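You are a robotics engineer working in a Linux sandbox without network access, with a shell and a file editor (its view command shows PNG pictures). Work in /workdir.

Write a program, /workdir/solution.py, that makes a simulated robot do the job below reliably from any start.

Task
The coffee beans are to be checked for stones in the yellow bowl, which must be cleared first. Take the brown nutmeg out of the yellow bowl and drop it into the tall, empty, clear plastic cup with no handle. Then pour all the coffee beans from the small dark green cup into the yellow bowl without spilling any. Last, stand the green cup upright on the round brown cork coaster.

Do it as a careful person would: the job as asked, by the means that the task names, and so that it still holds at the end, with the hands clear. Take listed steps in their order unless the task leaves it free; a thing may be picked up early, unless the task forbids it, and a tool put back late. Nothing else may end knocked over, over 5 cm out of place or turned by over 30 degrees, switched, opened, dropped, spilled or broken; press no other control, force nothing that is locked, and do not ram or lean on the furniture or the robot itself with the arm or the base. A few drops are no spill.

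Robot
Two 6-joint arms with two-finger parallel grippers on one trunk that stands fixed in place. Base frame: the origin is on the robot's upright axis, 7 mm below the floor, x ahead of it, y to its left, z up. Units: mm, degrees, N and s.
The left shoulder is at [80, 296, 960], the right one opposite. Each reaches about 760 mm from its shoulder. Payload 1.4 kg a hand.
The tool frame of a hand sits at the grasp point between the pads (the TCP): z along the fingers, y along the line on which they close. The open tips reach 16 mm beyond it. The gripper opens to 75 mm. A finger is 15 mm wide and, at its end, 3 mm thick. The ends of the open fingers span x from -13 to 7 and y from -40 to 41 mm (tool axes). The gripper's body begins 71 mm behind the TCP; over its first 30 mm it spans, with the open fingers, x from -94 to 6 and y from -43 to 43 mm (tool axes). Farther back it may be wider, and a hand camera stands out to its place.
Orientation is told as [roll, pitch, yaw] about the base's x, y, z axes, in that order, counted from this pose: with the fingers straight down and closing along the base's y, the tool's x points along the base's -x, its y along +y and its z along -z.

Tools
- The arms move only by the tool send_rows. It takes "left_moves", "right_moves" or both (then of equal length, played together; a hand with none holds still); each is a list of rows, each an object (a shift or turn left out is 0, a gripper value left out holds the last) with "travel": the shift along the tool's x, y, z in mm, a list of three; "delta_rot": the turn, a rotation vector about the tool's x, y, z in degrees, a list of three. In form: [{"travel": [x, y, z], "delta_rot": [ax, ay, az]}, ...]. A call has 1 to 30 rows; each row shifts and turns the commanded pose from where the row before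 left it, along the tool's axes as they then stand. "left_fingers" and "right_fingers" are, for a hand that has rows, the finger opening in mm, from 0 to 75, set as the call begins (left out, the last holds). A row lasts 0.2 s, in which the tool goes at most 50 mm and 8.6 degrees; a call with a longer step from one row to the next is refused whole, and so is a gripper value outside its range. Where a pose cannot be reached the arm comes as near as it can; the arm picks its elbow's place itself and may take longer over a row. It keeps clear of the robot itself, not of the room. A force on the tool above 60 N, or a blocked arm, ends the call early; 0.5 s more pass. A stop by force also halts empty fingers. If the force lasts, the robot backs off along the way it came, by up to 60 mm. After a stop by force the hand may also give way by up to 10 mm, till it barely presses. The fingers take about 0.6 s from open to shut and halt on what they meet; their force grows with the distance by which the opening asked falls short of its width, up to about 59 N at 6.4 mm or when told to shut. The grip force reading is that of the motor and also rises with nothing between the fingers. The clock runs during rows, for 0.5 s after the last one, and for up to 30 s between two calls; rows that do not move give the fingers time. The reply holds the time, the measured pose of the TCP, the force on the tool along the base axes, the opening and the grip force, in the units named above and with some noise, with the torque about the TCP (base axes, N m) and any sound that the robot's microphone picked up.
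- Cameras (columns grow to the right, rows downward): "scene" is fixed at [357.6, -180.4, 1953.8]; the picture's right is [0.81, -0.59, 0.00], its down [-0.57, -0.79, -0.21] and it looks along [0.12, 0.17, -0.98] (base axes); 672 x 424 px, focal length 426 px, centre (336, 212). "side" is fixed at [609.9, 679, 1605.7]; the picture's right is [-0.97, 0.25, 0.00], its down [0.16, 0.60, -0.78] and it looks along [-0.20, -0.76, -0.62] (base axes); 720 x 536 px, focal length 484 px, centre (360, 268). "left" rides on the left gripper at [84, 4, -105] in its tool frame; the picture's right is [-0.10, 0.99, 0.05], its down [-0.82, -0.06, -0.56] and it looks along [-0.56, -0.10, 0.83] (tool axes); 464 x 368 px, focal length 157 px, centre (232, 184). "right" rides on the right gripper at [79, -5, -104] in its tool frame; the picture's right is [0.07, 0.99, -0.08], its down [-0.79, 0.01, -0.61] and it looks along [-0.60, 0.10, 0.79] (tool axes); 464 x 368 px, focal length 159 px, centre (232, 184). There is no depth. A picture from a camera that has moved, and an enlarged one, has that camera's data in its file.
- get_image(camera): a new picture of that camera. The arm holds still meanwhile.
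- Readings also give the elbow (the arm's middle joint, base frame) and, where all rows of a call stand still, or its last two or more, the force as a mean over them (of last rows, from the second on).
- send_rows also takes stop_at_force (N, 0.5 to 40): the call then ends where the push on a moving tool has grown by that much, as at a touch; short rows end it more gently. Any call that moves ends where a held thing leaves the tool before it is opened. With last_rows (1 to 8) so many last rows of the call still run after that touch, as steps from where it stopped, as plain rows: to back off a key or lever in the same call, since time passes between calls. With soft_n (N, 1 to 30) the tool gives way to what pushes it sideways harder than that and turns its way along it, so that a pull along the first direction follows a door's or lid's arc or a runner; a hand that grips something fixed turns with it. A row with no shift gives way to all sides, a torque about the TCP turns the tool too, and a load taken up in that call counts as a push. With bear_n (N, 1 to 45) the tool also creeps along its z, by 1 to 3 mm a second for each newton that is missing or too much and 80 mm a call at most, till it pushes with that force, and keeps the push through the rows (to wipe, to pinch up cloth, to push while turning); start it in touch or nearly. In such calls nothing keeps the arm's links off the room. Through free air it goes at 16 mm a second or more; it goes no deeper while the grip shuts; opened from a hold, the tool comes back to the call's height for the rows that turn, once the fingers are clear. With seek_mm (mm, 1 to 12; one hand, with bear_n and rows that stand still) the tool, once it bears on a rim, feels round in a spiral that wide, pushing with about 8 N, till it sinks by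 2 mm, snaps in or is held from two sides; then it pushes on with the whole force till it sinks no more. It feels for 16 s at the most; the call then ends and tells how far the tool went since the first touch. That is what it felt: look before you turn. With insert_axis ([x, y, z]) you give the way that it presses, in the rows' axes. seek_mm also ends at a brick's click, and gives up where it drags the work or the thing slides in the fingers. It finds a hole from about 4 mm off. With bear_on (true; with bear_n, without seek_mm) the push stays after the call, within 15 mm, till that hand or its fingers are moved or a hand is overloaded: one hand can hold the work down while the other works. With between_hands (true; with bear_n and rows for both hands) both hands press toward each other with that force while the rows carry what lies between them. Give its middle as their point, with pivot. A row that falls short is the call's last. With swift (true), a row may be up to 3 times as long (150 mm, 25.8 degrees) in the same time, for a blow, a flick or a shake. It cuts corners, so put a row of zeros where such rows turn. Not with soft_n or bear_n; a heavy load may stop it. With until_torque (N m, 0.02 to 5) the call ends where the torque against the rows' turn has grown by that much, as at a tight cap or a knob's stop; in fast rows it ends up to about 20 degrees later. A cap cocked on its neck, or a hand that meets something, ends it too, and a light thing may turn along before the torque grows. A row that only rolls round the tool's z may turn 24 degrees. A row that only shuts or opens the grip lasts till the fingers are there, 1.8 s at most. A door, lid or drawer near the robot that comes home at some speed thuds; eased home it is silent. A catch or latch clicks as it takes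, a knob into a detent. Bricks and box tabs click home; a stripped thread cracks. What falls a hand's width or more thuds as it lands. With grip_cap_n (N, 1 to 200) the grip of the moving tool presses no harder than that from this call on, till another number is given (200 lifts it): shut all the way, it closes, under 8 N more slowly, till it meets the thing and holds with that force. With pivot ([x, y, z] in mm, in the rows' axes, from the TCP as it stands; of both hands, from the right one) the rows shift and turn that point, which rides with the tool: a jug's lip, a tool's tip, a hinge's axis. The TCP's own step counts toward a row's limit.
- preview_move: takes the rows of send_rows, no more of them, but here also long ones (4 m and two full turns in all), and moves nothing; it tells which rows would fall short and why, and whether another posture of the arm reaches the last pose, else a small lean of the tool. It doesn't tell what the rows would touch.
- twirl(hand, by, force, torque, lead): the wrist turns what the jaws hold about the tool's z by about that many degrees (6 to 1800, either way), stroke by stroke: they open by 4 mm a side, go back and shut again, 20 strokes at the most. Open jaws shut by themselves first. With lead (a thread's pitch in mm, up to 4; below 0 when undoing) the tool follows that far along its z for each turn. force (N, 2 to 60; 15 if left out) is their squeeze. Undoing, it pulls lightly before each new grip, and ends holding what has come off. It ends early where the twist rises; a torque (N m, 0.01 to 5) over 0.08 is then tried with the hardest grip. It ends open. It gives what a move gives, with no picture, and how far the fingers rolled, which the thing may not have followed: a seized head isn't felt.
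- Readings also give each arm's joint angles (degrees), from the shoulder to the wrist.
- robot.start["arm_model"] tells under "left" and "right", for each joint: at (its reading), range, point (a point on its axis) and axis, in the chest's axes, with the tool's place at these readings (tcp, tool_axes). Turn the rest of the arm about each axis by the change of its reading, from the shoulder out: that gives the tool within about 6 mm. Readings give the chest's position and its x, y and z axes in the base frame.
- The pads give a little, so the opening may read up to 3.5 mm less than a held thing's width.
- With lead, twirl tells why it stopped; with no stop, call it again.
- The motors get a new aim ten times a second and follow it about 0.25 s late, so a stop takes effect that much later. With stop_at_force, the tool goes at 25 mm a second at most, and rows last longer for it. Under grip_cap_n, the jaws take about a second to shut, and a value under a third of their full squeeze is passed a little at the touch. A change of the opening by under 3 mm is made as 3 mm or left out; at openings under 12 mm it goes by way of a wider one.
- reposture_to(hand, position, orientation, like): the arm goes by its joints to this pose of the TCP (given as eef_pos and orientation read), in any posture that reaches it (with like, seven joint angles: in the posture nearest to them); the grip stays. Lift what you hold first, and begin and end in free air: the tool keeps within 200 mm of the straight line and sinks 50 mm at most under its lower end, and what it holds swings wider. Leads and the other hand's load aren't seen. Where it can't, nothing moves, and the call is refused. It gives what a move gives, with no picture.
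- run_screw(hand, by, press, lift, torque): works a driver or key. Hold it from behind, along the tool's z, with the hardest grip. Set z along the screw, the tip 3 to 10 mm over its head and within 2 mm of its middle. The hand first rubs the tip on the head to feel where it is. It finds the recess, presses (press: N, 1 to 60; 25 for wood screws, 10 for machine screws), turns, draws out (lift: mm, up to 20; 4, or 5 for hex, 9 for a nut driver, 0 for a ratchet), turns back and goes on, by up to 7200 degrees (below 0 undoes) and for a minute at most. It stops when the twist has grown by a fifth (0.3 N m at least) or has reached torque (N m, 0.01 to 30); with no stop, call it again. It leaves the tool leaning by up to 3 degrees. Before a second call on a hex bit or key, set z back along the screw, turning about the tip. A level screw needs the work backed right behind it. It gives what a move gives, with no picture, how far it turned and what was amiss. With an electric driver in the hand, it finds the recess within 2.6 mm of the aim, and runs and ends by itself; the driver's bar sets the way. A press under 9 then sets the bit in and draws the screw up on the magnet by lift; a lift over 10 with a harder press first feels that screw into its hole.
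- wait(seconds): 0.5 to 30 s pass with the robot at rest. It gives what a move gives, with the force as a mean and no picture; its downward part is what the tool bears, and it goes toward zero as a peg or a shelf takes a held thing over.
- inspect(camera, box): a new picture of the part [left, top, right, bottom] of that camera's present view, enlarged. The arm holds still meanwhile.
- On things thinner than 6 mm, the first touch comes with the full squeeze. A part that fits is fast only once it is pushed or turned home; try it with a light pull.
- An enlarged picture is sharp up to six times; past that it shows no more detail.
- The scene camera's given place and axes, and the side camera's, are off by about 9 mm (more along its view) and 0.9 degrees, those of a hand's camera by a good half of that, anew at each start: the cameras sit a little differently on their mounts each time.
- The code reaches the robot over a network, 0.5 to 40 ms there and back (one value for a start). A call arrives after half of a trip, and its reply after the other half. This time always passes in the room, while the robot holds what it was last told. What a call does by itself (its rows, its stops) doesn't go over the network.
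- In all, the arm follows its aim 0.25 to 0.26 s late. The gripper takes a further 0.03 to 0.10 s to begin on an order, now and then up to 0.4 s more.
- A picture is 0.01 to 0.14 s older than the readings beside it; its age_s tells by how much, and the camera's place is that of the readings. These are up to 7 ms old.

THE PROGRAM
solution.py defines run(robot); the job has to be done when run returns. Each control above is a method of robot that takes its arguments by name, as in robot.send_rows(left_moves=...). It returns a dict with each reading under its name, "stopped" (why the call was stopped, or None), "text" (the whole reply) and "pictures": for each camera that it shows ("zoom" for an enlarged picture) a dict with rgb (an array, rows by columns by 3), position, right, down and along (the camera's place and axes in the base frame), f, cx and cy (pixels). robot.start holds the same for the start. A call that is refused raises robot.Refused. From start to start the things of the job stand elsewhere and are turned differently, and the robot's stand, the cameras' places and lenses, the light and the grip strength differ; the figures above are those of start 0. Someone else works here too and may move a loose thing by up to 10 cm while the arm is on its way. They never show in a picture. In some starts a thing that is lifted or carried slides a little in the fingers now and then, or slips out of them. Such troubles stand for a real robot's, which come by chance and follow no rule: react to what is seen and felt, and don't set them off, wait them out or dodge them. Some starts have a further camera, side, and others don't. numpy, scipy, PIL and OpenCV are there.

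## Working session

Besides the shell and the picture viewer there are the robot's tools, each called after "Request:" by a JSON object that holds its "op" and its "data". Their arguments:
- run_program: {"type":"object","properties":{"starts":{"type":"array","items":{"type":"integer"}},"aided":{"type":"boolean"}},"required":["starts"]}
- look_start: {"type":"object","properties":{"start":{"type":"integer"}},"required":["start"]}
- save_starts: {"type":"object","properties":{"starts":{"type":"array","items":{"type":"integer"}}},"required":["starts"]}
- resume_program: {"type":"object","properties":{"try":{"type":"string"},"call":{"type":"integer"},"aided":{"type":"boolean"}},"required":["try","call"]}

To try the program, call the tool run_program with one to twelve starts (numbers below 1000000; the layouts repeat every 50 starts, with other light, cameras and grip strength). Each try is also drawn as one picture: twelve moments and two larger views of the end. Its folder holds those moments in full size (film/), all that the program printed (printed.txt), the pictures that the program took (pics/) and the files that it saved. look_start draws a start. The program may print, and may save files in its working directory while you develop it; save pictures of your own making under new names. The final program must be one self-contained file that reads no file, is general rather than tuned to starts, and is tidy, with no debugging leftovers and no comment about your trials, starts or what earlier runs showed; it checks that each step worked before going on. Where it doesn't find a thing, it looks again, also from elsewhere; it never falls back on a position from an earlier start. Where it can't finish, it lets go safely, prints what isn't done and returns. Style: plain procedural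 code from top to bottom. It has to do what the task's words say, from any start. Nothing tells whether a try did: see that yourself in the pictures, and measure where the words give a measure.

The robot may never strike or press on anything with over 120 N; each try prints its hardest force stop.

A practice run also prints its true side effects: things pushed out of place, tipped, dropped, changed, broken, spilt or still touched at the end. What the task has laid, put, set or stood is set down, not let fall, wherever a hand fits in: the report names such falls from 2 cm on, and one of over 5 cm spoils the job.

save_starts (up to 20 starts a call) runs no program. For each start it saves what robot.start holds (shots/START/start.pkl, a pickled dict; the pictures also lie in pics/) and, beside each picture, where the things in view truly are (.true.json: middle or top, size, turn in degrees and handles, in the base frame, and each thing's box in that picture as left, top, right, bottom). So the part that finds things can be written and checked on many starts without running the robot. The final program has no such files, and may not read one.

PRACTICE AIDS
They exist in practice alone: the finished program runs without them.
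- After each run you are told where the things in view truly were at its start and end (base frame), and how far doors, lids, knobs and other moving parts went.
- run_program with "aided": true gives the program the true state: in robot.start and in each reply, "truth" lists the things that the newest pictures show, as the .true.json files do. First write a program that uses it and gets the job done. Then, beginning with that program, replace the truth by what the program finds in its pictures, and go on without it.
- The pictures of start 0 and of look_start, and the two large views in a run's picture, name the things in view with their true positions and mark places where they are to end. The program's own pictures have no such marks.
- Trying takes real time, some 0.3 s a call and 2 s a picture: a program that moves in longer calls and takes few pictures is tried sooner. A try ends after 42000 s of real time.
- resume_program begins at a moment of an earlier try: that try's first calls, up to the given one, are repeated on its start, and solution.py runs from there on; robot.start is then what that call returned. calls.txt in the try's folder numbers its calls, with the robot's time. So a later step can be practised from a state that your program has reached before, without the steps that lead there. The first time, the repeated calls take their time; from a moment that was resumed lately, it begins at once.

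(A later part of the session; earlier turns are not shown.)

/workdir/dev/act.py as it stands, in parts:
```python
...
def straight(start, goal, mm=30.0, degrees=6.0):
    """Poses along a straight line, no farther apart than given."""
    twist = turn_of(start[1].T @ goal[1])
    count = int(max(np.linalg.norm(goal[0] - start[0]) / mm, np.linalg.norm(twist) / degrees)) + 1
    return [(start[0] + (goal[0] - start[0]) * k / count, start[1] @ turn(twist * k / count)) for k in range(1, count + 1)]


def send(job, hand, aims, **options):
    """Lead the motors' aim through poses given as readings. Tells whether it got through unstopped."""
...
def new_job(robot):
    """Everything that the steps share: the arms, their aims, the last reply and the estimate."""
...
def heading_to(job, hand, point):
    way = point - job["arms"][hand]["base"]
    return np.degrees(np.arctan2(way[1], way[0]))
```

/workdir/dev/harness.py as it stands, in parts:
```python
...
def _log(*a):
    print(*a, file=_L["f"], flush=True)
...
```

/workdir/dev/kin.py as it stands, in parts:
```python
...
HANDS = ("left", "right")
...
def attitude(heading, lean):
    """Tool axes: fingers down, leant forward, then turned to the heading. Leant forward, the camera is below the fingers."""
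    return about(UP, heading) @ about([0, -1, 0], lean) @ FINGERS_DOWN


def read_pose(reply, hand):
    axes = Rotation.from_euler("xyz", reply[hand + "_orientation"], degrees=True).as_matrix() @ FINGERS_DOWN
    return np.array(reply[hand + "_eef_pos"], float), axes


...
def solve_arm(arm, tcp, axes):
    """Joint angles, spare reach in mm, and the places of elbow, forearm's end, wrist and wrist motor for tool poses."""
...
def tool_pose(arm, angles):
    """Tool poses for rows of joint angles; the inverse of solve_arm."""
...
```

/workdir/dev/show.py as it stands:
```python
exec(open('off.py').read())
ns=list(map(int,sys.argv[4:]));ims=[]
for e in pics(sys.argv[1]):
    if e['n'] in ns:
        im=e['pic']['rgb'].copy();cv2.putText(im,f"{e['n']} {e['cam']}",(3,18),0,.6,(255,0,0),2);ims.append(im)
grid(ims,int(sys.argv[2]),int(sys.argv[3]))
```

```bash
cd /workdir/runs/008_start13; tail -n +20 log.txt | head -120 | cut -c1-200 | sed "s/{'.*_fingers': /{/; s/, 'grip_cap_n'//; s/<function.*> )//"
```

```text
  == survey () -> True 2.7s
#21 LOOK scene bowl(0.98)[7.4 8.4]x1.006 nutmeg(0.95)[7.5 8.4]x1.000 z 874.6 err [ 1.2  1.3  0.   3.9 -0.8 -8.2] [5]
#22 r t20.7 n2 [ 271 -301 1100] e [ 1.2 -0.8  0. ] q [  0 -22  95  80  90   0] F [1 0 1] w 50.0 0.0 {50: 200}   cup[551 158 905]/0
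#23 r t26.2 n24 [ 568    5 1007] e [-2.  -2.4  5.2] q [31 49 37 50 89  0] F [-6 -3 -1] w 50.0 0.2    cup[551 158 905]/0
  == travel (right,[ 565.8    0.9 1005.4],arr) -> True 0.2s
#24 LOOK scene nutmeg(0.77)[-0.2 14.6]x1.000 cup(0.67)[-3.9 11.4]x1.020 z 879.7 err [  1.6   1.3   0.    5.   -3.1 -23.5] [105, 104, 92, 91]
#25 LOOK right nutmeg(0.93)[ 0.2 11.2]x1.000 bowl(0.76)[ 0.6 11.5]x0.992 cup(0.77)[-2.7 10.8]x1.013 z 878.6 err [-0.9 -0.1  0.2 -1.1  9.   6.7] [26, 25, 26, 24, 23]
  == approach (right,nutmeg, -> {cost:19.62,goal:([572.4  11.4 900.1],arr),start:([ 542.5   -6.8 1010.1],arr)} 0.8s
#26 r t28.3 n4 [572   4 915] e [-2.7 -0.4  0.1] q [30 56 41 47 86 -4] F [-5 -2 -1] w 50.0 0.0    cup[551 158 905]/0
#27 r t29.0 n1 [576   4 923] e [0.4 1.3 4.8] q [30 57 39 48 86 -5] F [-5 -4 -2] w 50.0 0.1    cup[551 158 905]/0
#28 r t29.8 n1 [570   0 901] e [ -3.   -0.8 -12.9] q [30 56 43 46 86 -4] F [11  6  1] w 50.0 0.1    cup[551 158 905]/0
#29 r t30.5 n1 [579   5 943] e [ 2.1  1.8 11.7] q [30 58 32 52 86 -5] F [-9 -4 -2] w 50.0 0.0    cup[551 158 905]/0
#30 r t31.4 n2 [570   1 903] e [ -3.6  -1.6 -15.3] q [30 57 41 47 86 -4] F [9 6 1] w 50.0 0.1    cup[551 158 905]/0
#31 r t33.0 n5 [545 -14 992] e [  1.2   1.4 -11.5] q [30 50 35 60 86 -5] F [-2 -1 -4] w 50.0 0.1    cup[551 158 905]/0
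  == take_nutmeg (right) -> False 0.9s
#32 r t38.1 n22 [ 274 -299 1101] e [3.5 0.6 0.8] q [  0 -21  94  80  90   0] F [0 1 0] w 50.0 0.0    cup[551 158 905]/0
  == travel (right,[ 269.  -290.9 1106.8],arr) -> True 0.2s
#33 LOOK scene bowl(0.98)[-0.9 10.9]x0.990 nutmeg(0.96)[-0.7 11.4]x1.000 z 878.4 err [  1.5   1.4  -0.2   4.9  -2.5 -21.5] [4]
#34 r t39.3 n2 [ 274 -299 1101] e [3.5 0.7 0.8] q [  0 -21  94  80  90   0] F [0 2 0] w 50.0 0.0 {50: 200}   cup[551 158 905]/0
#35 r t44.5 n22 [ 545  -15 1004] e [ 1.1 -0.5  0.6] q [30 50 33 61 88  0] F [9 5 2] w 50.0 0.1    cup[551 158 905]/0
  == travel (right,[ 541.4   -6.3 1009.8],arr) -> True 0.2s
#36 LOOK scene  z 878.4 err [  1.5   1.4  -0.2   4.9  -2.5 -21.5] []
#37 LOOK right nutmeg(0.92)[-0.7 10. ]x1.000 bowl(0.82)[-0.6 10.6]x0.993 cup(0.88)[-3.5 10.8]x1.010 z 878.1 err [-0.8 -0.2  0.3 -1.   6.4  6.4] [22]
  == approach (right,nutmeg, -> {cost:25.71,goal:([570.9  10.3 899.2],arr),start:([ 558.1    2.5 1009.2],arr)} 0.7s
#38 r t46.4 n4 [573   4 929] e [ 1.5 -0.2 11.4] q [30 49 54 36 89  0] F [-7 -4  1] w 50.0 0.0    cup[551 158 905]/0
#39 r t47.1 n1 [570   3 913] e [-0.4 -1.4  5.8] q [30 49 57 34 89  0] F [2 1 2] w 50.0 0.1    cup[551 158 905]/0
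#40 r t47.9 n1 [571   4 916] e [-1.  -1.2  3.8] q [30 49 56 34 89  0] F [-7 -4 -1] w 50.0 0.0    cup[551 158 905]/0
#41 r t49.0 n3 [572   4 897] e [-0.6 -1.2  6.9] q [30 50 59 30 89  0] F [-7 -4 -1] w 50.0 0.0    cup[551 158 905]/0
#42 r t49.8 n1 [573   4 895] e [ 0.3 -0.7  8.6] q [30 50 59 30 89  0] F [-2 -1  0] w 50.0 0.0    cup[551 158 905]/0
#43 r t50.5 n1 [574   4 895] e [ 2.1 -0.6 10.1] q [30 50 59 30 89  0] F [6 3 2] w 50.0 0.0    cup[551 158 905]/0
   !! moved yellow bowl [576.0, 3.0, 903.0] [578.0, 4.0, 903.0]
#44 r t51.3 n1 [576   7 895] e [ 5.9  2.5 12. ] q [30 50 60 28 89  0] F [6 2 3] w 50.0 0.0    cup[551 158 905]/0
#45 r t53.8 n5 [576   8 894] e [ 6.   3.5 11.6] q [30 50 61 27 89  0] F [2 1 2] w 33.1 27.0 {0: 30}   cup[551 158 905]/0
#46 r t55.1 n4 [571   4 916] e [-0.9  0.4 -2. ] q [30 50 55 35 89  0] F [-6 -3 -2] w 33.1 25.9    cup[551 158 905]/0
#47 r t56.7 n5 [ 560   -4 1000] e [ 0.9 -0.1 -2.6] q [30 49 36 54 89  0] F [-6 -4 -3] w 33.1 26.9    cup[551 158 905]/0
  == take_nutmeg (right) -> True 0.8s
#48 LOOK scene shaker(0.53)[-1.6 14.1]x1.000 z 878.1 err [  1.5   1.4  -0.3   4.5  -2.3 -20.5] [0]
  == find (shaker) -> True 0.3s
#49 r t60.8 n15 [ 511 -227 1070] e [ 1.9  0.6 -3.7] q [  5  19  68  57  74 -19] F [ 0  0 -1] w 33.1 26.4    cup[551 158 905]/0
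  == travel (right,[ 508.  -221.4 1080.2],arr) -> True 0.2s
#50 LOOK scene shaker(0.53)[-1.3 15. ]x1.000 z 878.1 err [  1.5   1.4  -0.3   4.5  -2.4 -20.5] [0]
#51 LOOK right shaker(0.50)[ 0.1 11.5]x1.000 bowl(0.84)[-2.9 10.3]x0.994 cup(0.67)[-1.2 10.5]x1.007 z 877.6 err [-0.1  0.3 -0.4  0.7  5.9  3.6] [31, 27, 28, 30, 26]
  == approach (right,shaker, -> {cost:14.76,goal:([ 509.6 -224.  1029.8],arr),start:([ 509.6 -224.  1079.8],arr)} 0.9s
#52 r t62.3 n1 [ 509 -229 1073] e [ 1.1  1.6 -5.9] q [  5  19  67  58  74 -20] F [5 1 1] w 33.1 27.2    cup[551 158 905]/0
#53 r t63.8 n5 [ 508 -230 1027] e [-0.3  1.  -3.8] q [  5  16  81  46  74 -20] F [6 0 2] w 33.1 26.9    cup[551 158 905]/0
#54 r t66.0 n4 [ 508 -229 1026] e [-0.6  2.  -4.3] q [  5  16  81  46  74 -20] F [-1  0  0] w 50.9 0.0 {51.1: 200}  ['heard: thud'] cup[551 158 905]/0
#55 r t67.3 n4 [ 508 -230 1078] e [-1.3  0.3  1.3] q [  5  18  68  57  74 -20] F [-6  0 -4] w 50.9 0.0    cup[551 158 905]/0
  == drop_nutmeg (right) -> True 1.1s
#56 r t70.9 n14 [ 273 -301 1100] e [ 2.8 -0.7  0.4] q [  0 -21  95  79  90   0] F [0 2 0] w 50.9 0.1    cup[551 158 905]/0
  == travel (right,[ 270.8 -294.  1103.7],arr) -> True 0.2s
#57 LOOK scene bowl(0.98)[0.2 9.2]x0.993 z 877.5 err [  1.4   1.5  -0.3   4.9  -1.6 -18.4] [7]
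#58 LOOK scene shaker(0.64)[-0.6 11.5]x1.000 z 877.5 err [  1.4   1.5  -0.3   5.   -1.6 -18.3] [0]
#59 LOOK scene bowl(0.99)[-0.1  9.1]x0.993 coaster(0.98)[3.7 7.1]x1.014 z 877.4 err [  1.4   1.5  -0.3   5.1  -1.4 -18. ] [8]
#60 LOOK scene bowl(0.64)[-0.4  9.2]x0.994 z 877.4 err [  1.4   1.5  -0.3   5.3  -1.4 -17.8] [3]
#61 LOOK scene bowl(0.99)[-0.5  8.9]x0.993 coaster(0.98)[3.1 6.8]x1.011 z 877.3 err [  1.4   1.5  -0.3   5.3  -1.3 -17.7] [8]
#62 LOOK side bowl(0.81)[-0.9  6.6]x0.995 z 877.8 err [ 0.3  0.3 -0.1  1.4  2.8 -4.6] [8]
#63 LOOK side bowl(0.82)[1.2 8.1]x0.998 cup(0.81)[2.5 9.2]x1.003 coaster(0.80)[2.8 7.8]x1.018 z 876.9 err [ 0.3  0.4 -0.5 -0.1  3.6 -3.5] [35, 35, 34, 32, 32]
#64 LOOK side cup(0.86)[4.5 9.7]x1.001 coaster(0.78)[4.6 8.1]x1.020 z 876.4 err [ 0.2  0.  -0.4 -1.8  3.5 -1.7] [18]
#65 LOOK right bowl(0.84)[3.  8.2]x0.999 cup(0.92)[4.5 8.8]x0.997 z 876.7 err [-0.1 -0.3 -0.9 -2.9 -3.6  6.9] [27, 26, 27, 25]
#66 LOOK left nutmeg(0.70)[-205.3  414.2]x1.000 bowl(0.94)[2.7 6.9]x0.996 cup(0.89)[4.2 7. ]x0.995 coaster(0.96)[4.5 8.2]x1.018 z 876.7 err [ 0.5  4.5  0.4 -4.2  7.8 11.2] [31, 31, 30, 30, 30, 28]
  == find (nutmeg) -> True 2.6s
#67 r t75.2 n2 [ 273 -301 1100] e [ 2.6 -0.8  0.3] q [  0 -21  95  79  90   0] F [1 0 1] w 50.9 0.0 {50: 200}   cup[551 158 905]/0
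#68 r t81.4 n27 [ 323  179 1002] e [ 0.4 -3.8  4.6] q [61 46 38 62 89  0] F [ -7 -12  -6] w 50.9 0.1    cup[551 158 905]/0
  == travel (right,[ 319.6  179.2 1004.3],arr) -> True 0.2s
#69 LOOK scene  z 876.7 err [  1.4   1.5  -0.1   6.1  -4.4 -15. ] []
#70 LOOK right cup(0.84)[4.8 6.7]x0.994 coaster(0.99)[3.8 8. ]x1.019 z 876.8 err [-1.  -0.7 -2.5 -6.1  4.8  9.2] [13]
#71 LOOK scene  z 876.8 err [  1.4   1.5  -0.1   6.   -4.5 -15.3] []
#72 LOOK scene bowl(0.99)[3.1 4.6]x0.992 cup(0.59)[-3.1 -0.1]x1.014 coaster(0.97)[4.9 1.2]x1.012 z 878.5 err [  0.9   1.2  -0.1   3.7   0.8 -21.6] [206, 205, 194, 204, 193]
#73 LOOK scene bowl(0.65)[3.  5.2]x0.993 z 878.4 err [  0.9   1.2  -0.1   4.    0.7 -21.5] [4]
#74 LOOK scene bowl(0.99)[2.7 4.8]x0.992 coaster(0.98)[4.3 1.4]x1.010 z 878.4 err [  0.9   1.2  -0.1   4.3   0.4 -21. ] [7]
#75 LOOK side  z 878.4 err [ 0.1  0.  -0.3 -1.4  3.6 -2. ] []
#76 LOOK side bowl(0.81)[2.4 3.8]x0.993 z 878.5 err [ 0.1  0.1 -0.4 -0.9  4.  -3.2] [8]
#77 LOOK side bowl(0.84)[2.5 4.5]x0.994 cup(0.85)[4.  4.2]x1.009 coaster(0.76)[3.4 2.1]x1.013 z 878.4 err [ 0.1  0.2 -0.4 -0.7  3.7 -2.7] [60, 60, 38, 58, 37]
#78 LOOK side cup(0.81)[4.7 4.4]x1.005 coaster(0.78)[4.6 2.5]x1.015 z 878.1 err [ 0.  -0.  -0.4 -1.7  3.6 -1.2] [17]
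#79 LOOK right cup(0.84)[3.2 2.8]x1.004 coaster(0.98)[4.  2.4]x1.015 z 878.3 err [ -1.3  -0.5  -4.4 -10.    8.5  13.5] [14]
#80 LOOK left cup(0.99)[3.5 2.5]x1.002 coaster(0.97)[4.7 3.5]x1.015 z 878.1 err [ 0.6  4.4  0.7 -2.6  1.  10.5] [21]
  == find (nutmeg) -> False 2.8s
  == approach (right,nutmeg, -> None 3.5s
  == take_nutmeg (right) -> False 3.5s
#81 r t91.3 n27 [ 270 -300 1102] e [-0.3 -0.5  1.5] q [  0 -21  94  80  90   0] F [2 0 4] w 50.9 0.1    cup[551 158 905]/0
  == travel (right,[ 260.5 -291.9 1113.1],arr) -> True 0.2s
#82 LOOK scene bowl(0.98)[3.1 4.9]x0.993 z 878.0 err [  0.9   1.3  -0.1   4.8  -0.2 -19.7] [5]
#83 LOOK scene shaker(0.58)[3.1 6.5]x1.000 z 878.0 err [  0.9   1.3  -0.1   4.8  -0.2 -19.7] [0]
#84 LOOK scene bowl(0.99)[3.4 3.7]x0.992 cup(0.67)[-0.8 -0.8]x1.013 coaster(0.98)[ 4.8 -0.4]x1.011 z 878.7 err [  0.7   1.1  -0.1   3.6   2.2 -22.1] [92, 92, 88, 91, 87]
#85 LOOK scene bowl(0.67)[3.2 4.2]x0.993 z 878.6 err [  0.7   1.2  -0.1   3.8   2.  -22. ] [4]
#86 LOOK scene bowl(0.99)[3.  3.9]x0.992 coaster(0.98)[4.5 0. ]x1.009 z 878.5 err [  0.8   1.2  -0.1   4.1   1.6 -21.6] [9]
#87 LOOK side bowl(0.80)[2.2 2.9]x0.993 z 878.7 err [ 0.   0.1 -0.3 -0.7  3.8 -2.2] [13]
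#88 LOOK side bowl(0.81)[1.8 3.3]x0.993 cup(0.80)[2.8 1.4]x1.008 coaster(0.78)[2.6 0.9]x1.011 z 878.8 err [ 0.1  0.1 -0.3 -1.1  3.7 -2.5] [43, 43, 33, 41, 32]
#89 LOOK side cup(0.80)[3.8 2.7]x1.004 coaster(0.77)[3.3 0.7]x1.012 z 878.7 err [ 0.  -0.  -0.3 -1.5  3.5 -1.7] [15]
#90 LOOK right bowl(0.83)[1.7 3.7]x0.994 cup(0.92)[3.9 2.3]x1.002 coaster(0.74)[2.6 0.8]x1.012 z 878.9 err [ -1.   -0.2  -2.8 -21.9  -1.2  18.7] [32, 32, 32, 32, 30]
#91 LOOK left bowl(0.92)[1.3 2.2]x0.993 cup(0.92)[3.2 1.2]x0.999 coaster(0.96)[2.4 1.6]x1.011 z 878.7 err [ 0.6  4.4  0.8 -3.1 -1.1 11.1] [28, 28, 28, 28, 27]
  == find (nutmeg) -> False 2.4s
#92 l t96.0 n5 [ 269  300 1099] e [-0.7 -0.3 -1.2] q [  0 -22  95  79  90   0] F [-2  0 -5] w 74.9 0.1    cup[551 158 905]/0
  == travel (left,[ 267.   299.  1111.2],arr) -> True 0.2s
#93 r t97.2 n2 [ 270 -300 1102] e [-0.3 -0.6  1.5] q [  0 -21  94  80  90   0] F [1 1 1] w 50.9 0.1    cup[551 158 905]/0
  == travel (right,[ 249.  -303.  1117.4],arr) -> True 0.2s
#94 LOOK scene bowl(0.99)[2.4 4.5]x0.993 coaster(0.98)[3.8 1. ]x1.010 z 878.7 err [  0.8   1.2  -0.    4.3   0.5 -21. ] [10]
#95 LOOK scene bowl(0.65)[2.5 4.9]x0.993 z 878.7 err [  0.9   1.2  -0.    4.4   0.4 -20.9] [4]
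#96 LOOK scene bowl(0.99)[2.4 4.7]x0.992 coaster(0.98)[3.6 1.1]x1.008 z 878.7 err [  0.9   1.3  -0.    4.7   0.2 -20.6] [8]
#97 LOOK side bowl(0.81)[2.  3.3]x0.993 z 878.7 err [ 0.1  0.  -0.3 -1.5  4.5 -3.7] [7]
#98 LOOK side bowl(0.82)[1.3 3.9]x0.993 cup(0.83)[2.3 3.4]x0.995 coaster(0.78)[2.3 1.8]x1.010 z 878.9 err [ 0.1  0.1 -0.3 -1.4  4.5 -4.1] [33, 33, 33, 33, 31]
#99 LOOK side cup(0.79)[3.2 4. ]x0.993 coaster(0.78)[2.5 1.3]x1.011 z 878.9 err [ 0.1 -0.  -0.3 -1.8  4.5 -3.7] [14]
#100 LOOK right bowl(0.84)[1.4 4. ]x0.994 cup(0.91)[3.6 3.5]x0.990 z 879.0 err [ -0.9  -0.2  -2.7 -22.1  -2.6  18.8] [21]
#101 LOOK left nutmeg(0.71)[-208.4  496.3]x1.000 bowl(0.89)[1.4 3.1]x0.992 coaster(0.97)[1.3 1.1]x1.010 z 878.6 err [ 0.2  4.7  0.3 -1.4  1.9 13. ] [30, 30, 29, 30, 29]
  == find (nutmeg) -> True 2.3s
#102 r t100.7 n2 [ 270 -300 1102] e [-0.3 -0.6  1.5] q [  0 -21  94  80  90   0] F [2 1 2] w 50.9 0.1 {50: 200}   cup[551 158 905]/0
#103 r t106.9 n30 [332 224 998] e [  2.  -21.7  11.4] q [62 48 41 48 86 -2] F [-1 -3 -1] w 50.9 0.1   ['right hand out of reach, approached as far as the arm can: row 27 (row 27: the arm would meet th
  == travel (right,[ 308.   242.  1005.3],arr) -> True 0.2s
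#104 LOOK scene  z 878.6 err [  0.9   1.3   0.    4.3  -1.  -20.9] []
#105 LOOK right cup(0.64)[2.7 2.2]x0.989 coaster(1.01)[0.2 1.5]x1.010 z 878.8 err [-1.5 -0.2 -3.5 -5.1  5.4  8.9] [18]
#106 LOOK scene  z 878.8 err [  0.9   1.3   0.1   4.3  -1.2 -21.3] []
#107 LOOK scene bowl(0.99)[1.6 3.6]x0.990 cup(0.61)[-3.6 -2.2]x1.007 coaster(0.98)[ 2.4 -0.8]x1.008 z 879.1 err [  0.8   1.2   0.1   3.3   0.  -23.5] [135, 134, 126, 134, 125]
#108 LOOK scene bowl(0.66)[1.8 4. ]x0.990 z 879.0 err [  0.8   1.2   0.1   3.4  -0.1 -23.5] [4]
#109 LOOK scene bowl(0.98)[1.8 4.4]x0.989 cup(0.60)[-5.5  1. ]x1.023 coaster(0.98)[ 2.9 -0.1]x1.006 z 879.1 err [  0.9   1.1   0.1   3.3  -1.2 -25.1] [88, 88, 83, 88, 83]
#110 LOOK side  z 879.1 err [ 0.   0.  -0.2 -1.7  5.3 -3.3] []
#111 LOOK side bowl(0.81)[1.5 3. ]x0.990 z 879.2 err [ 0.   0.  -0.2 -1.5  5.5 -3.7] [8]
#112 LOOK side bowl(0.86)[1.1 3.5]x0.990 cup(0.86)[1.9 2.3]x1.016 coaster(0.79)[1.5 0.6]x1.009 z 879.2 err [ 0.1  0.1 -0.3 -1.3  5.4 -3.8] [71, 71, 51, 69, 50]
#113 LOOK side cup(0.81)[2.6 2.3]x1.010 coaster(0.77)[2.2 0.6]x1.009 z 879.2 err [ 0.  -0.  -0.2 -1.7  5.4 -3.2] [21]
#114 LOOK right cup(0.61)[1.4 0.8]x1.009 coaster(1.01)[2.4 0.9]x1.010 z 879.3 err [-1.6 -0.3 -4.8 -8.7  8.5 10.4] [17]
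#115 LOOK left coaster(0.97)[2.2 1. ]x1.010 z 879.2 err [ 0.3  4.7  0.5 -0.3  0.  13.8] [3]
```

```bash
cd /workdir/dev; cat > lg.sh <<'E'
cat /workdir/runs/$1*/log.txt | sed "s/{'.*_fingers': /{/; s/, 'grip_cap_n'//; s/<function.*> )//; s/  */ /g; s/\[ /[/g" | cut -c1-${2:-190}
E
sh lg.sh 008_start2 | grep -v "== travel" | sed -n '/clear_bowl/,$p'
```

```text
 == clear_bowl () -> True 4.3s
#59 LOOK scene bowl(0.98)[-22. -6.5]x1.001 cup(1.00)[-19.2 -4. ]x0.979 z 873.4 err [-0.9 2.4 -0.4 21.8 6.6 29.1] [44, 44, 44, 44]
 == find (bowl) -> True 0.2s
#60 LOOK scene cup(0.96)[-18. -6.7]x0.982 bowl(0.98)[-20.5 -8.6]x1.000 coaster(0.98)[-21.8 -8.5]x0.979 z 873.7 err [-1.1 2.3 -0.4 20.6 7.9 28.2] [38, 38, 38, 38, 38]
 == find (cup) -> True 0.2s
 == choose_grip (((74.89,left,[-31.2 0. 38. 0.7 0. -0.7]),(91.12,right,[-31.2 0. 38. 0.7 0. -0.7]))) -> (90.83,left,[-31.2 0. 38. 0.7 0. -0.7]) 0.0s
#61 l t64.2 n2 [272 298 1101] e [1.9 -2.4 0.6] q [1 -21 94 80 90 1] F [1 0 1] w 75.0 0.1 {75: 200} cup[482 237 913]/0
#62 l t70.8 n29 [472 274 1006] e [-1.5 1. 0.3] q [-18 28 83 72 43 85] F [-4 -1 0] w 75.0 0.1 cup[482 237 913]/0
#63 LOOK scene cup(0.98)[-19.5 -9.2]x0.984 bowl(0.98)[-22. -11.1]x0.998 z 873.8 err [-1.3 2.4 -0.4 21.6 9.8 28.3] [26, 26, 26, 26]
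#64 LOOK left cup(0.99)[-19.9 -9.7]x0.988 bowl(0.57)[-22.5 -10.7]x0.996 z 874.1 err [0.2 3.6 -0.8 -18.4 -8.3 -7.1] [18]
 == approach (left,cup,<function take_cup.<locals>.<lambda> at ) -> {cost:6.96,goal:([461.1 231.2 923.1],arr),start:([451.2 268.1 997.6],arr)} 0.7s
#65 l t72.8 n5 [473 270 960] e [0.5 0.8 -2.3] q [-17 27 94 57 44 88] F [5 4 0] w 75.0 0.1 cup[482 237 913]/0
#66 l t73.5 n1 [472 270 960] e [1.6 0.7 -4.7] q [-17 27 94 57 44 88] F [3 2 0] w 75.0 0.1 cup[482 237 913]/0
#67 l t74.3 n1 [472 269 962] e [1.5 0.4 -4.5] q [-17 27 94 57 44 88] F [5 3 0] w 75.0 0.1 cup[482 237 913]/0
#68 LOOK left cup(0.96)[-20.3 -9.5]x0.989 z 874.8 err [-0.2 3.2 -0.8 -19.2 -10.6 -12.9] [10]
#69 l t75.1 n1 [470 271 965] e [-0.7 -0.5 -7.1] q [-17 27 93 59 45 88] F [2 1 -2] w 75.0 0.1 cup[482 237 913]/0
#70 l t75.9 n1 [472 271 970] e [-0.4 -1.6 -5.9] q [-17 27 92 60 45 88] F [0 0 -2] w 75.0 0.0 cup[482 237 913]/0
#71 l t77.4 n5 [481 243 946] e [0.8 0.4 5.6] q [-13 27 98 48 45 94] F [2 2 0] w 75.0 0.0 cup[482 237 913]/0
#72 l t78.1 n1 [480 241 938] e [1. -0.3 6.6] q [-13 27 99 46 45 95] F [-1 2 2] w 75.0 0.0 cup[482 237 913]/0
#73 LOOK left cup(0.88)[-20.2 -9.7]x0.989 z 874.8 err [-0.3 3.3 -0.9 -19.2 -10.2 -13.4] [7]
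#74 l t79.0 n1 [480 242 937] e [0.9 0.1 4.7] q [-12 27 99 46 45 95] F [-1 0 1] w 75.0 0.0 cup[482 237 913]/0
#75 l t80.7 n5 [480 241 937] e [1.1 -0.2 4.7] q [-12 27 99 46 45 95] F [-1 2 1] w 66.7 29.5 {0: 30} cup[482 237 913]/0
#76 l t81.8 n3 [478 241 948] e [-1.6 -0.6 -10.5] q [-12 27 97 50 45 95] F [-2 0 -4] w 66.7 29.5 cup[479 237 923]/2
#77 l t82.8 n2 [480 243 961] e [-1.6 0.8 -10.5] q [-13 26 95 53 46 95] F [1 0 -3] w 66.7 29.8 cup[481 238 936]/2
 == measure_held_cup () -> True 0.0s
 == take_cup (left,[-31.2 0. 38. 0.7 0. -0.7]) -> True 0.9s
#79 l t87.5 n17 [580 81 996] e [-1.2 2.8 -3.1] q [10 41 63 40 57 76] F [6 0 0] w 66.1 26.9 cup[595 81 972]/44
#80 LOOK scene bowl(0.68)[-22.6 -10.7]x0.995 z 874.8 err [-1.3 2.4 -0.3 21.6 9.5 25.3] [6]
#81 LOOK left z 874.8 err [-0.3 3.3 -0.8 -18.8 -10. -13.4] []
 == approach (left,bowl,<function pour.<locals>.<lambda> at 0x7f) -> {cost:70.22,start:([562.7 67.6 985.9],arr),tilts:arr,poses:list91} 1.5s
 == measure_held_cup () -> True 0.0s
#83 l t89.1 n1 [580 78 997] e [-2. 2.7 -4.3] q [10 41 62 40 57 76] F [-8 1 -3] w 66.1 27.9 cup[596 79 974]/44
#84 l t91.9 n11 [570 70 983] e [-1.7 3.1 -15.1] q [14 36 74 26 62 44] F [11 -3 0] w 65.5 28.6 cup[587 68 965]/71
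#85 l t95.6 n16 [560 66 977] e [-1.6 2.4 -16.7] q [16 30 84 15 67 26] F [0 -1 -1] w 65.5 28.8 cup[579 63 962]/85
 == measure_held_cup () -> True 0.0s
#88 l t99.4 n16 [558 66 971] e [-2.1 2.7 -18.4] q [18 24 103 -11 72 22] F [6 -2 -1] w 65.5 29.2 cup[578 62 959]/100
 == measure_held_cup () -> True 0.0s
#91 l t103.3 n16 [552 66 978] e [0.6 0.8 -15.8] q [18 22 117 -39 71 21] F [3 0 -2] w 65.5 29.4 cup[573 61 971]/116
 == measure_held_cup () -> True 0.0s
#94 l t107.1 n16 [533 72 1007] e [1.2 -1.2 -8.8] q [18 21 128 -64 71 21] F [2 -1 -1] w 65.5 28.8 cup[554 66 1005]/132
 == measure_held_cup () -> True 0.0s
#97 l t112.0 n21 [579 77 1003] e [-1.7 -1.3 -2.4] q [10 41 62 40 58 75] F [2 -1 0] w 65.5 29.1 cup[592 73 980]/45
 == pour () -> True 1.8s
 == pour_beans () -> True 4.1s
#98 LOOK scene coaster(0.99)[-22.9 -11.5]x0.972 z 874.9 err [-1.2 2.3 -0.3 20.9 8.8 25. ] [14]
 == find (coaster) -> True 0.1s
#99 l t119.1 n30 [252 352 956] e [2.7 -5.2 -5.9] q [8 11 111 82 113 -18] F [5 -2 0] w 65.5 29.0 cup[257 356 941]/18
#100 l t123.4 n19 [397 394 977] e [-3.4 -0.3 -5.9] q [9 12 111 56 134 -89] F [-3 2 -2] w 65.5 29.5 cup[401 399 962]/4
#101 LOOK scene coaster(0.81)[-22.5 -11.9]x0.971 z 874.9 err [-1.2 2.3 -0.3 20.5 8.8 24.9] [7]
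#102 LOOK left coaster(0.77)[-22.5 -11.9]x0.971 z 874.9 err [0.6 1.7 -1. -18.4 -11.4 -1.2] [3]
 == approach (left,coaster,<function set_cup_down.<locals>.planner ) -> {cost:7.15,goal:([469.8 409.2 930. ],arr),start:([383. 385.3 970. ],arr)} 0.6s
 == measure_held_cup () -> True 0.0s
#104 l t125.4 n5 [486 418 952] e [-4.5 -3.1 -2.8] q [4 30 91 52 133 -97] F [-6 0 -2] w 65.5 28.7 cup[490 419 937]/3
#105 l t126.1 n1 [488 420 952] e [-4.7 -3.1 -1.7] q [4 30 90 52 133 -97] F [-4 0 -2] w 65.5 29.0 cup[492 421 937]/3
#106 l t127.9 n6 [491 420 936] e [-0.5 -2.9 5.3] q [4 32 92 49 133 -97] F [0 0 2] w 65.5 28.9 cup[495 421 921]/4
#107 l t128.8 n2 [491 420 936] e [2.3 -2.8 11.1] q [4 32 93 48 134 -97] F [2 -2 4] w 65.5 29.3 cup[495 422 921]/4
#108 l t129.7 n2 [490 420 936] e [4.1 -3.4 16.8] q [4 31 94 46 136 -97] F [-1 1 4] w 65.5 28.8 cup[495 421 922]/6
#109 l t130.7 n2 [490 420 936] e [6.1 -3.7 23.4] q [4 31 96 44 137 -98] F [-1 -2 6] w 65.5 28.6 cup[495 422 922]/7
#110 l t131.8 n3 [488 421 923] e [3.5 -2.9 10.4] q [4 32 96 44 134 -98] F [-1 0 2] w 75.0 0.0 {75: 200} cup[496 427 919]/0
#111 l t133.9 n8 [479 386 954] e [-1.4 -0.3 -9.7] q [9 30 90 58 134 -90] F [0 1 -2] w 75.0 0.1 cup[492 426 919]/0
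#112 l t135.1 n3 [478 379 996] e [-1.5 0.1 -9.2] q [10 28 83 67 134 -89] F [1 1 -3] w 75.0 0.1 cup[492 426 919]/0
#113 LOOK left cup(0.94)[-19.9 -7.1]x0.990 z 874.9 err [1.3 4.5 -1.2 -13.2 -12.5 2.3] [10]
 == set_cup_down () -> True 1.0s
#114 l t141.7 n28 [272 300 1098] e [1.6 -0.3 -1.7] q [0 -22 95 79 90 0] F [2 -1 3] w 75.0 0.0 cup[492 426 919]/0
#115 LOOK scene cup(0.85)[-18.7 -10.8]x0.987 z 874.9 err [-1.3 2.2 -0.3 20. 9.6 24.8] [7]
 == find (cup) -> True 0.2s
 == stand_cup () -> True 1.5s
```

View /workdir/runs/008_start2/film.png

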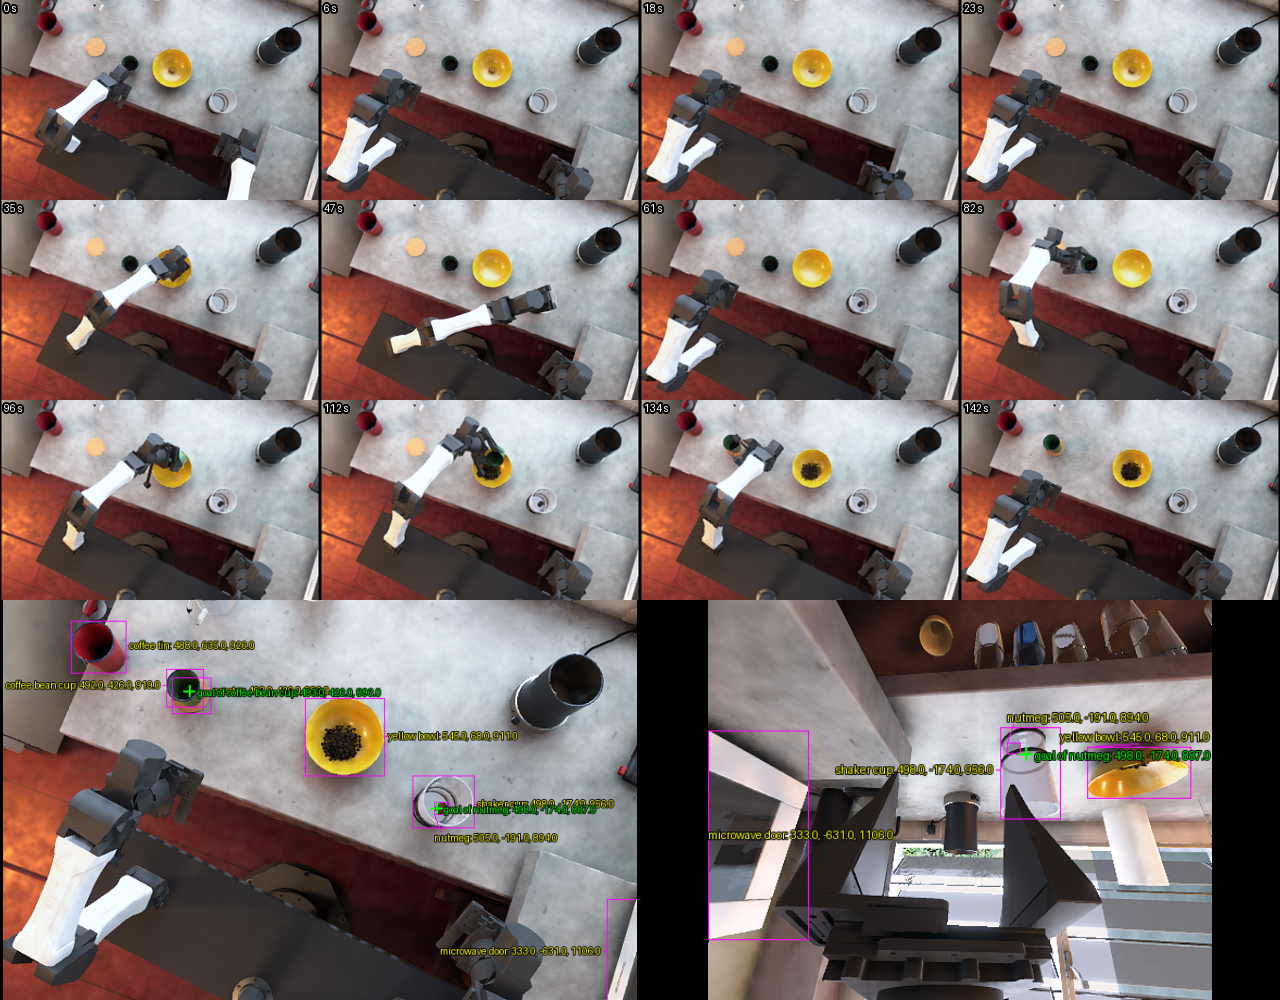

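```bash
cd /workdir/dev; python3 show.py 008_start2 4 420 64 68 73 78 81 82 87 89 90 93 96 102; cp m.png m0.png; python3 show.py 008_start13 4 420 58 51 62 72;  python3 -c "
import cv2,numpy as np
cv2.imwrite('m.png',np.vstack([cv2.imread('m0.png'),cv2.imread('m.png')]))"
```

```text
(no output)
```

View /workdir/dev/m.png

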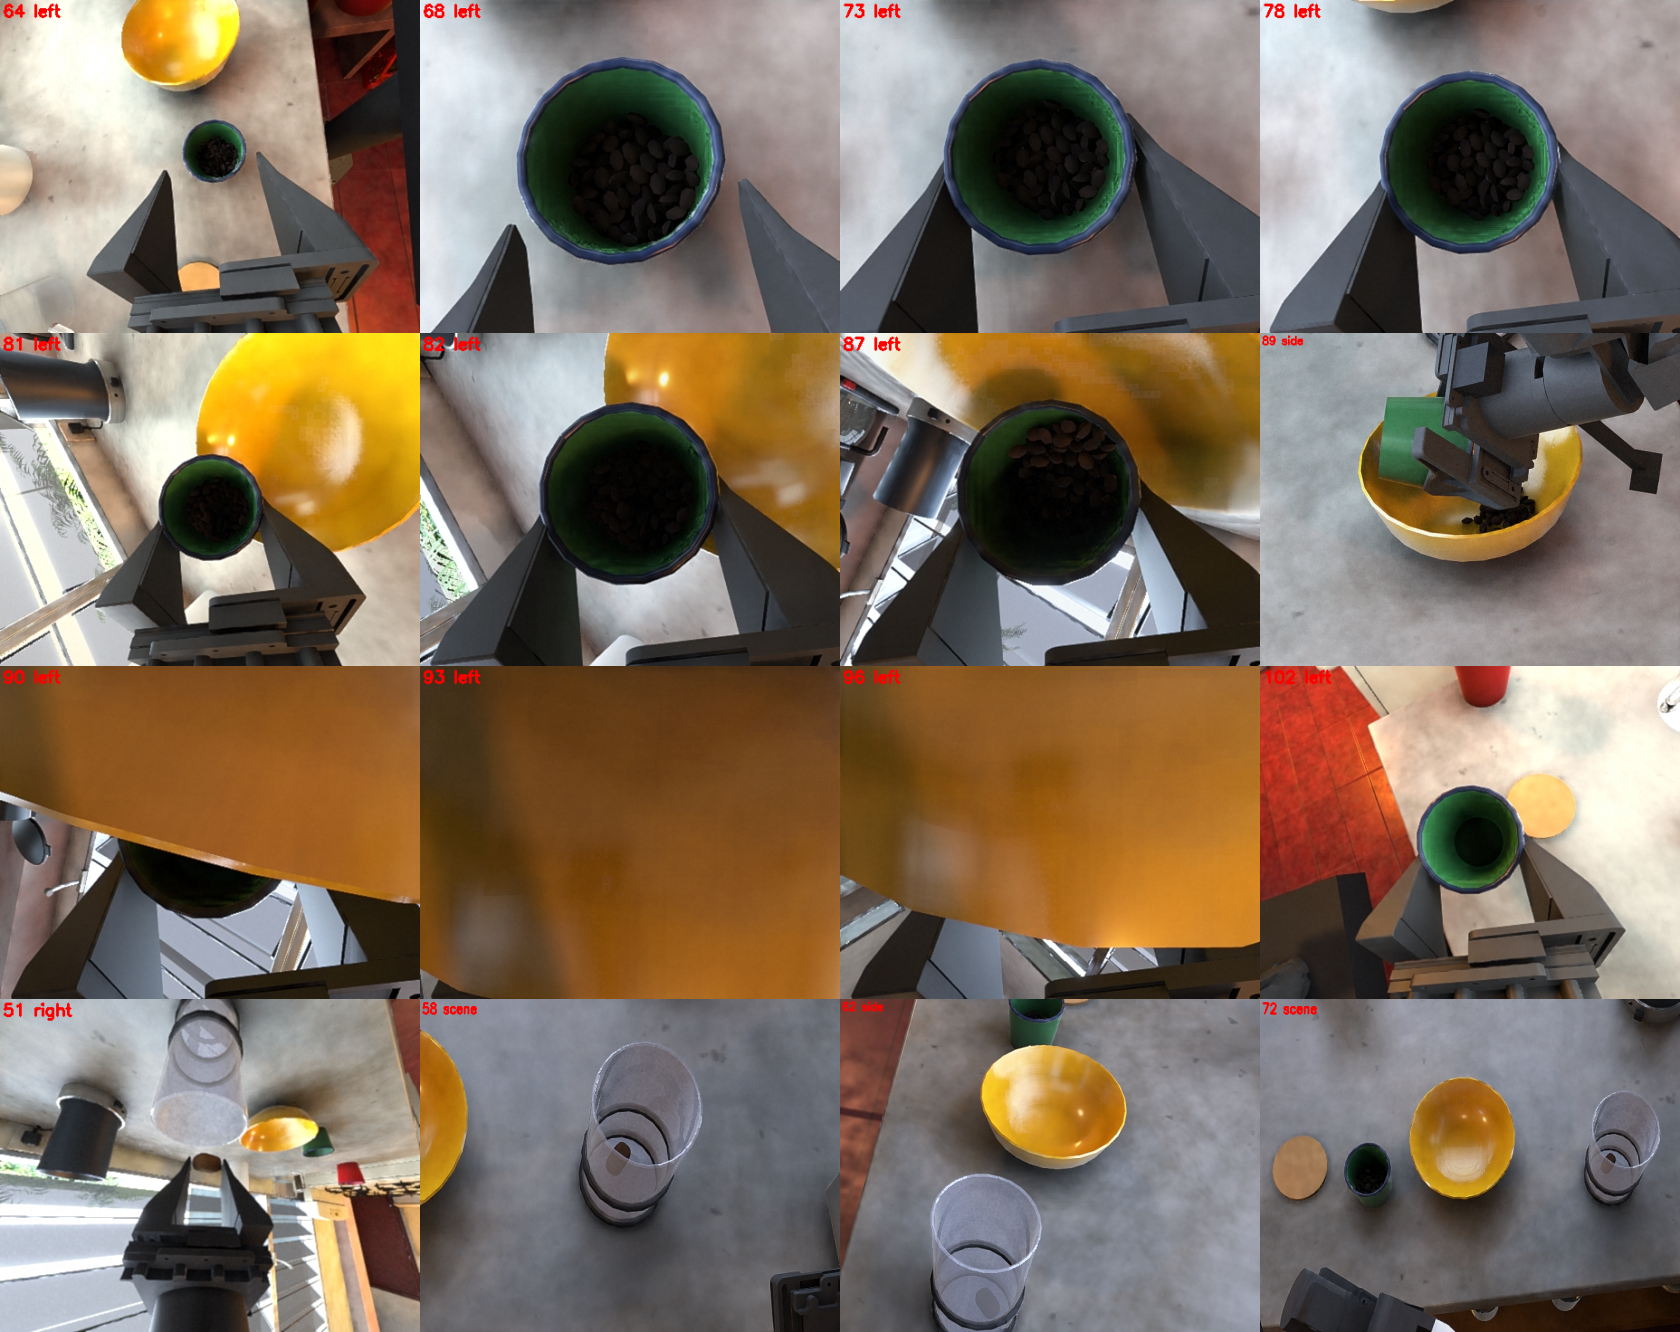

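```bash
cd /workdir/dev; cat > e4.py <<'E'
def run(robot):
    job=new_job(robot)
    for h in HANDS:
        p,R=job['aims'][h]; b=job['arms'][h]['base']
        a=(np.array([p[0],p[1],1025]),R); c=(np.array([p[0],p[1],1100]),attitude(heading_to(job,h,p),27)); d=(np.array([270,b[1],1100]),attitude(0,27))
        send(job,h,straight((p,R),a)+straight(a,c)+straight(c,d))
    np.set_printoptions(precision=2)
    h='left';arm=job['arms'][h]
    def Q(p): return solve_arm(arm,*p)[0]
    def go(q,n,tag):
        q0=Q(job['aims'][h]);send(job,h,zip(*tool_pose(arm,np.linspace(q0,q,n+1)[1:])))
        _log('Q',tag,n,Q(read_pose(job['reply'],h))-q,read_pose(job['reply'],h)[0]-job['aims'][h][0])
    for q in(np.array([10,48,38,45,90,0.]),np.array([0,25,85,55,50,90.])):
        go(q,20,'arrive')
        for n in(1,1,5,10): go(q,n,'hold')
        for st in(-.3,-.3,-.3,-.3,-1,-2,0,0,.5,.5,.5,2,0,0):
            q=q+st;go(q,1,f'step {st}')
E
cat kin.py vis.py act.py plan.py e4.py harness.py > ../solution.py
```

```text
(no output)
```

Request:
{"op": "run_program", "data": {"starts": [13], "aided": true}}

```text
start 13: the program ran to its end; ended at 48 s after 40 calls; force stops 0; side effects: none; picture: runs/009_start13/film.png
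truly, at the start (base frame, mm): nutmeg middle [576.0, 3.0, 884.0], turned -92.0 degrees; shaker cup middle [514.0, -233.0, 947.0], turned -49.0 degrees; coffee bean cup middle [551.0, 158.0, 905.0], turned 87.0 degrees; yellow bowl middle [576.0, 3.0, 903.0], turned -92.0 degrees; coaster middle [595.0, 279.0, 875.0], turned 118.0 degrees; tall glass middle [451.0, 227.0, 639.0], turned -58.0 degrees; glass middle [460.0, -273.0, 620.0], turned 109.0 degrees; ramekin middle [433.0, -394.0, 595.0], turned -83.0 degrees; glass middle [431.0, -172.0, 620.0], turned 93.0 degrees; plate middle [538.0, 378.0, 659.0], turned -51.0 degrees; plate middle [538.0, 378.0, 654.0], turned 38.0 degrees; plate middle [537.0, 378.0, 648.0], turned -126.0 degrees; plate middle [538.0, 379.0, 642.0], turned -27.0 degrees; plate middle [537.0, 378.0, 636.0], turned 126.0 degrees; plate middle [538.0, 379.0, 630.0], turned -102.0 degrees; plate middle [538.0, 378.0, 625.0], turned 7.0 degrees
truly, at the end (base frame, mm): nutmeg middle [576.0, 3.0, 884.0], turned -92.0 degrees; shaker cup middle [514.0, -233.0, 947.0], turned -49.0 degrees; coffee bean cup middle [551.0, 158.0, 905.0], turned 87.0 degrees; yellow bowl middle [576.0, 3.0, 903.0], turned -92.0 degrees; coaster middle [595.0, 279.0, 875.0], turned 118.0 degrees; microwave door middle [271.0, -640.0, 1098.0], turned to 0.0 degrees (shut 0.0, open 100.0); clear jug middle [784.0, 410.0, 947.0], turned 178.0 degrees; tall glass middle [555.0, 188.0, 639.0], turned 125.0 degrees; tall glass middle [451.0, 227.0, 639.0], turned -58.0 degrees; tall glass middle [493.0, 70.0, 639.0], turned -2.0 degrees; plate middle [538.0, 378.0, 659.0], turned -51.0 degrees; plate middle [538.0, 378.0, 654.0], turned 38.0 degrees; plate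 middle [537.0, 378.0, 648.0], turned -126.0 degrees; coffee tin middle [594.0, 572.0, 917.0], turned -74.0 degrees; plate middle [538.0, 379.0, 642.0], turned -27.0 degrees; kitchen roll middle [932.0, 205.0, 1002.0], turned -92.0 degrees
truly, parts that move: milk frother switch slides from 0 (shut) to 16 (open) mm: 0 at the start, 0 to 0 on the way, 0 at the end; microwave door turns from 0 (shut) to 100 (open) degrees: 0 at the start, 0 to 0 on the way, 0 at the end
```

```bash
cd /workdir/dev; sh lg.sh 009 | grep ^Q
```

```text
Q arrive 20 [-0.1 -0.98 0.76 0.13 -0.13 0.06] [-2.89 1.14 4.54]
Q hold 1 [-0.09 -0.93 0.59 0.24 -0.12 0.07] [-2.89 1.04 4.84]
Q hold 1 [-0.09 -0.93 0.59 0.24 -0.12 0.07] [-2.89 1.04 4.84]
Q hold 5 [-0.09 -0.93 0.59 0.24 -0.12 0.07] [-2.89 1.04 4.84]
Q hold 10 [-0.09 -0.93 0.59 0.24 -0.12 0.07] [-2.89 1.04 4.84]
Q step -0.3 1 [0. -0.21 -0.17 0.48 -0.06 0.17] [-1.54 -0.06 1.98]
Q step -0.3 1 [0.19 0.07 -0.03 0.37 0.23 0.46] [-1.31 -1.49 -1.51]
Q step -0.3 1 [0.15 0.26 -1.02 0.87 0.13 0.37] [-0.91 -1.34 1.97]
Q step -0.3 1 [0.17 0.34 -0.11 0.28 -0.01 0.26] [-0.52 -2.02 -3.59]
Q step -1 1 [0.12 0.87 0.59 0.36 0.25 0.26] [-0.56 -0.7 -14.31]
Q step -2 1 [0.16 1.24 -0.49 0.67 0.42 0.2 ] [1.58 -0.88 -11.67]
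Q step 0 1 [0.17 1.26 -0.57 0.73 0.53 0.21] [1.58 -0.68 -11.47]
Q step 0 1 [0.17 1.26 -0.57 0.73 0.53 0.21] [1.58 -0.68 -11.47]
Q step 0.5 1 [-0.05 0.31 -0.19 0.1 0.09 -0.19] [0.79 0.88 -2.23]
Q step 0.5 1 [-0.3 -0.22 0.02 0.04 -0.24 -0.27] [-0.27 2.8 2.05]
Q step 0.5 1 [-0.2 -0.77 0.91 -0.79 -0.22 -0.02] [-0.18 1.57 4.06]
Q step 2 1 [-0.17 -1.25 1.06 -0.9 -0.25 -0.27] [-0.52 1.43 8.09]
Q step 0 1 [-0.22 -1.29 1.18 -0.87 -0.38 -0.3 ] [-0.82 1.63 7.59]
Q step 0 1 [-0.22 -1.29 1.18 -0.87 -0.38 -0.3 ] [-0.82 1.63 7.59]
Q arrive 20 [0.26 0.62 -0.26 -0.29 0.51 -0.05] [1.85 -1.03 -4.1 ]
Q hold 1 [0.26 0.61 -0.25 -0.3 0.6 -0.08] [1.85 -0.93 -4.3 ]
Q hold 1 [0.26 0.61 -0.25 -0.3 0.6 -0.08] [1.85 -0.93 -4.3 ]
Q hold 5 [0.26 0.61 -0.25 -0.3 0.6 -0.08] [1.85 -0.93 -4.3 ]
Q hold 10 [0.26 0.61 -0.25 -0.3 0.6 -0.08] [1.85 -0.93 -4.3 ]
Q step -0.3 1 [0.23 0.54 0.18 0.02 0.58 0.04] [-0.4 -0.76 -6.18]
Q step -0.3 1 [0.23 0.38 0.41 0.06 0.56 0.29] [-1.18 -0.81 -6.18]
Q step -0.3 1 [0.22 0.38 0.78 -0.1 0.41 0.44] [-1.79 -0.98 -7.61]
Q step -0.3 1 [0.26 0.48 0.69 -0.54 0.35 0.25] [-0.32 -1.36 -7.36]
Q step -1 1 [0.23 0.48 1.13 0.05 0.5 0.38] [-2.7 -1.04 -10.73]
Q step -2 1 [0.2 0.5 0.2 0.17 0.46 0.24] [0.28 -0.83 -5.95]
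Q step 0 1 [0.19 0.53 0.18 0.17 0.45 0.22] [0.38 -0.73 -6.05]
Q step 0 1 [0.19 0.53 0.18 0.17 0.45 0.22] [0.38 -0.73 -6.05]
Q step 0.5 1 [0. -0.09 0.34 -0.65 0.15 0.14] [0.9 0.25 -0.81]
Q step 0.5 1 [-0.22 -0.48 0.13 -0.42 -0.24 -0.2 ] [0.03 1.32 3.7 ]
Q step 0.5 1 [-0.22 -0.93 0.25 -0.38 -0.48 -0.5 ] [-1.44 0.86 6.76]
Q step 2 1 [-0.03 -0.73 -0.31 -0.17 -0.19 -0.34] [0.41 -0.09 7.38]
Q step 0 1 [-0.03 -0.75 -0.32 -0.14 -0.19 -0.34] [0.31 -0.09 7.58]
Q step 0 1 [-0.03 -0.75 -0.32 -0.14 -0.19 -0.34] [0.31 -0.09 7.58]
```

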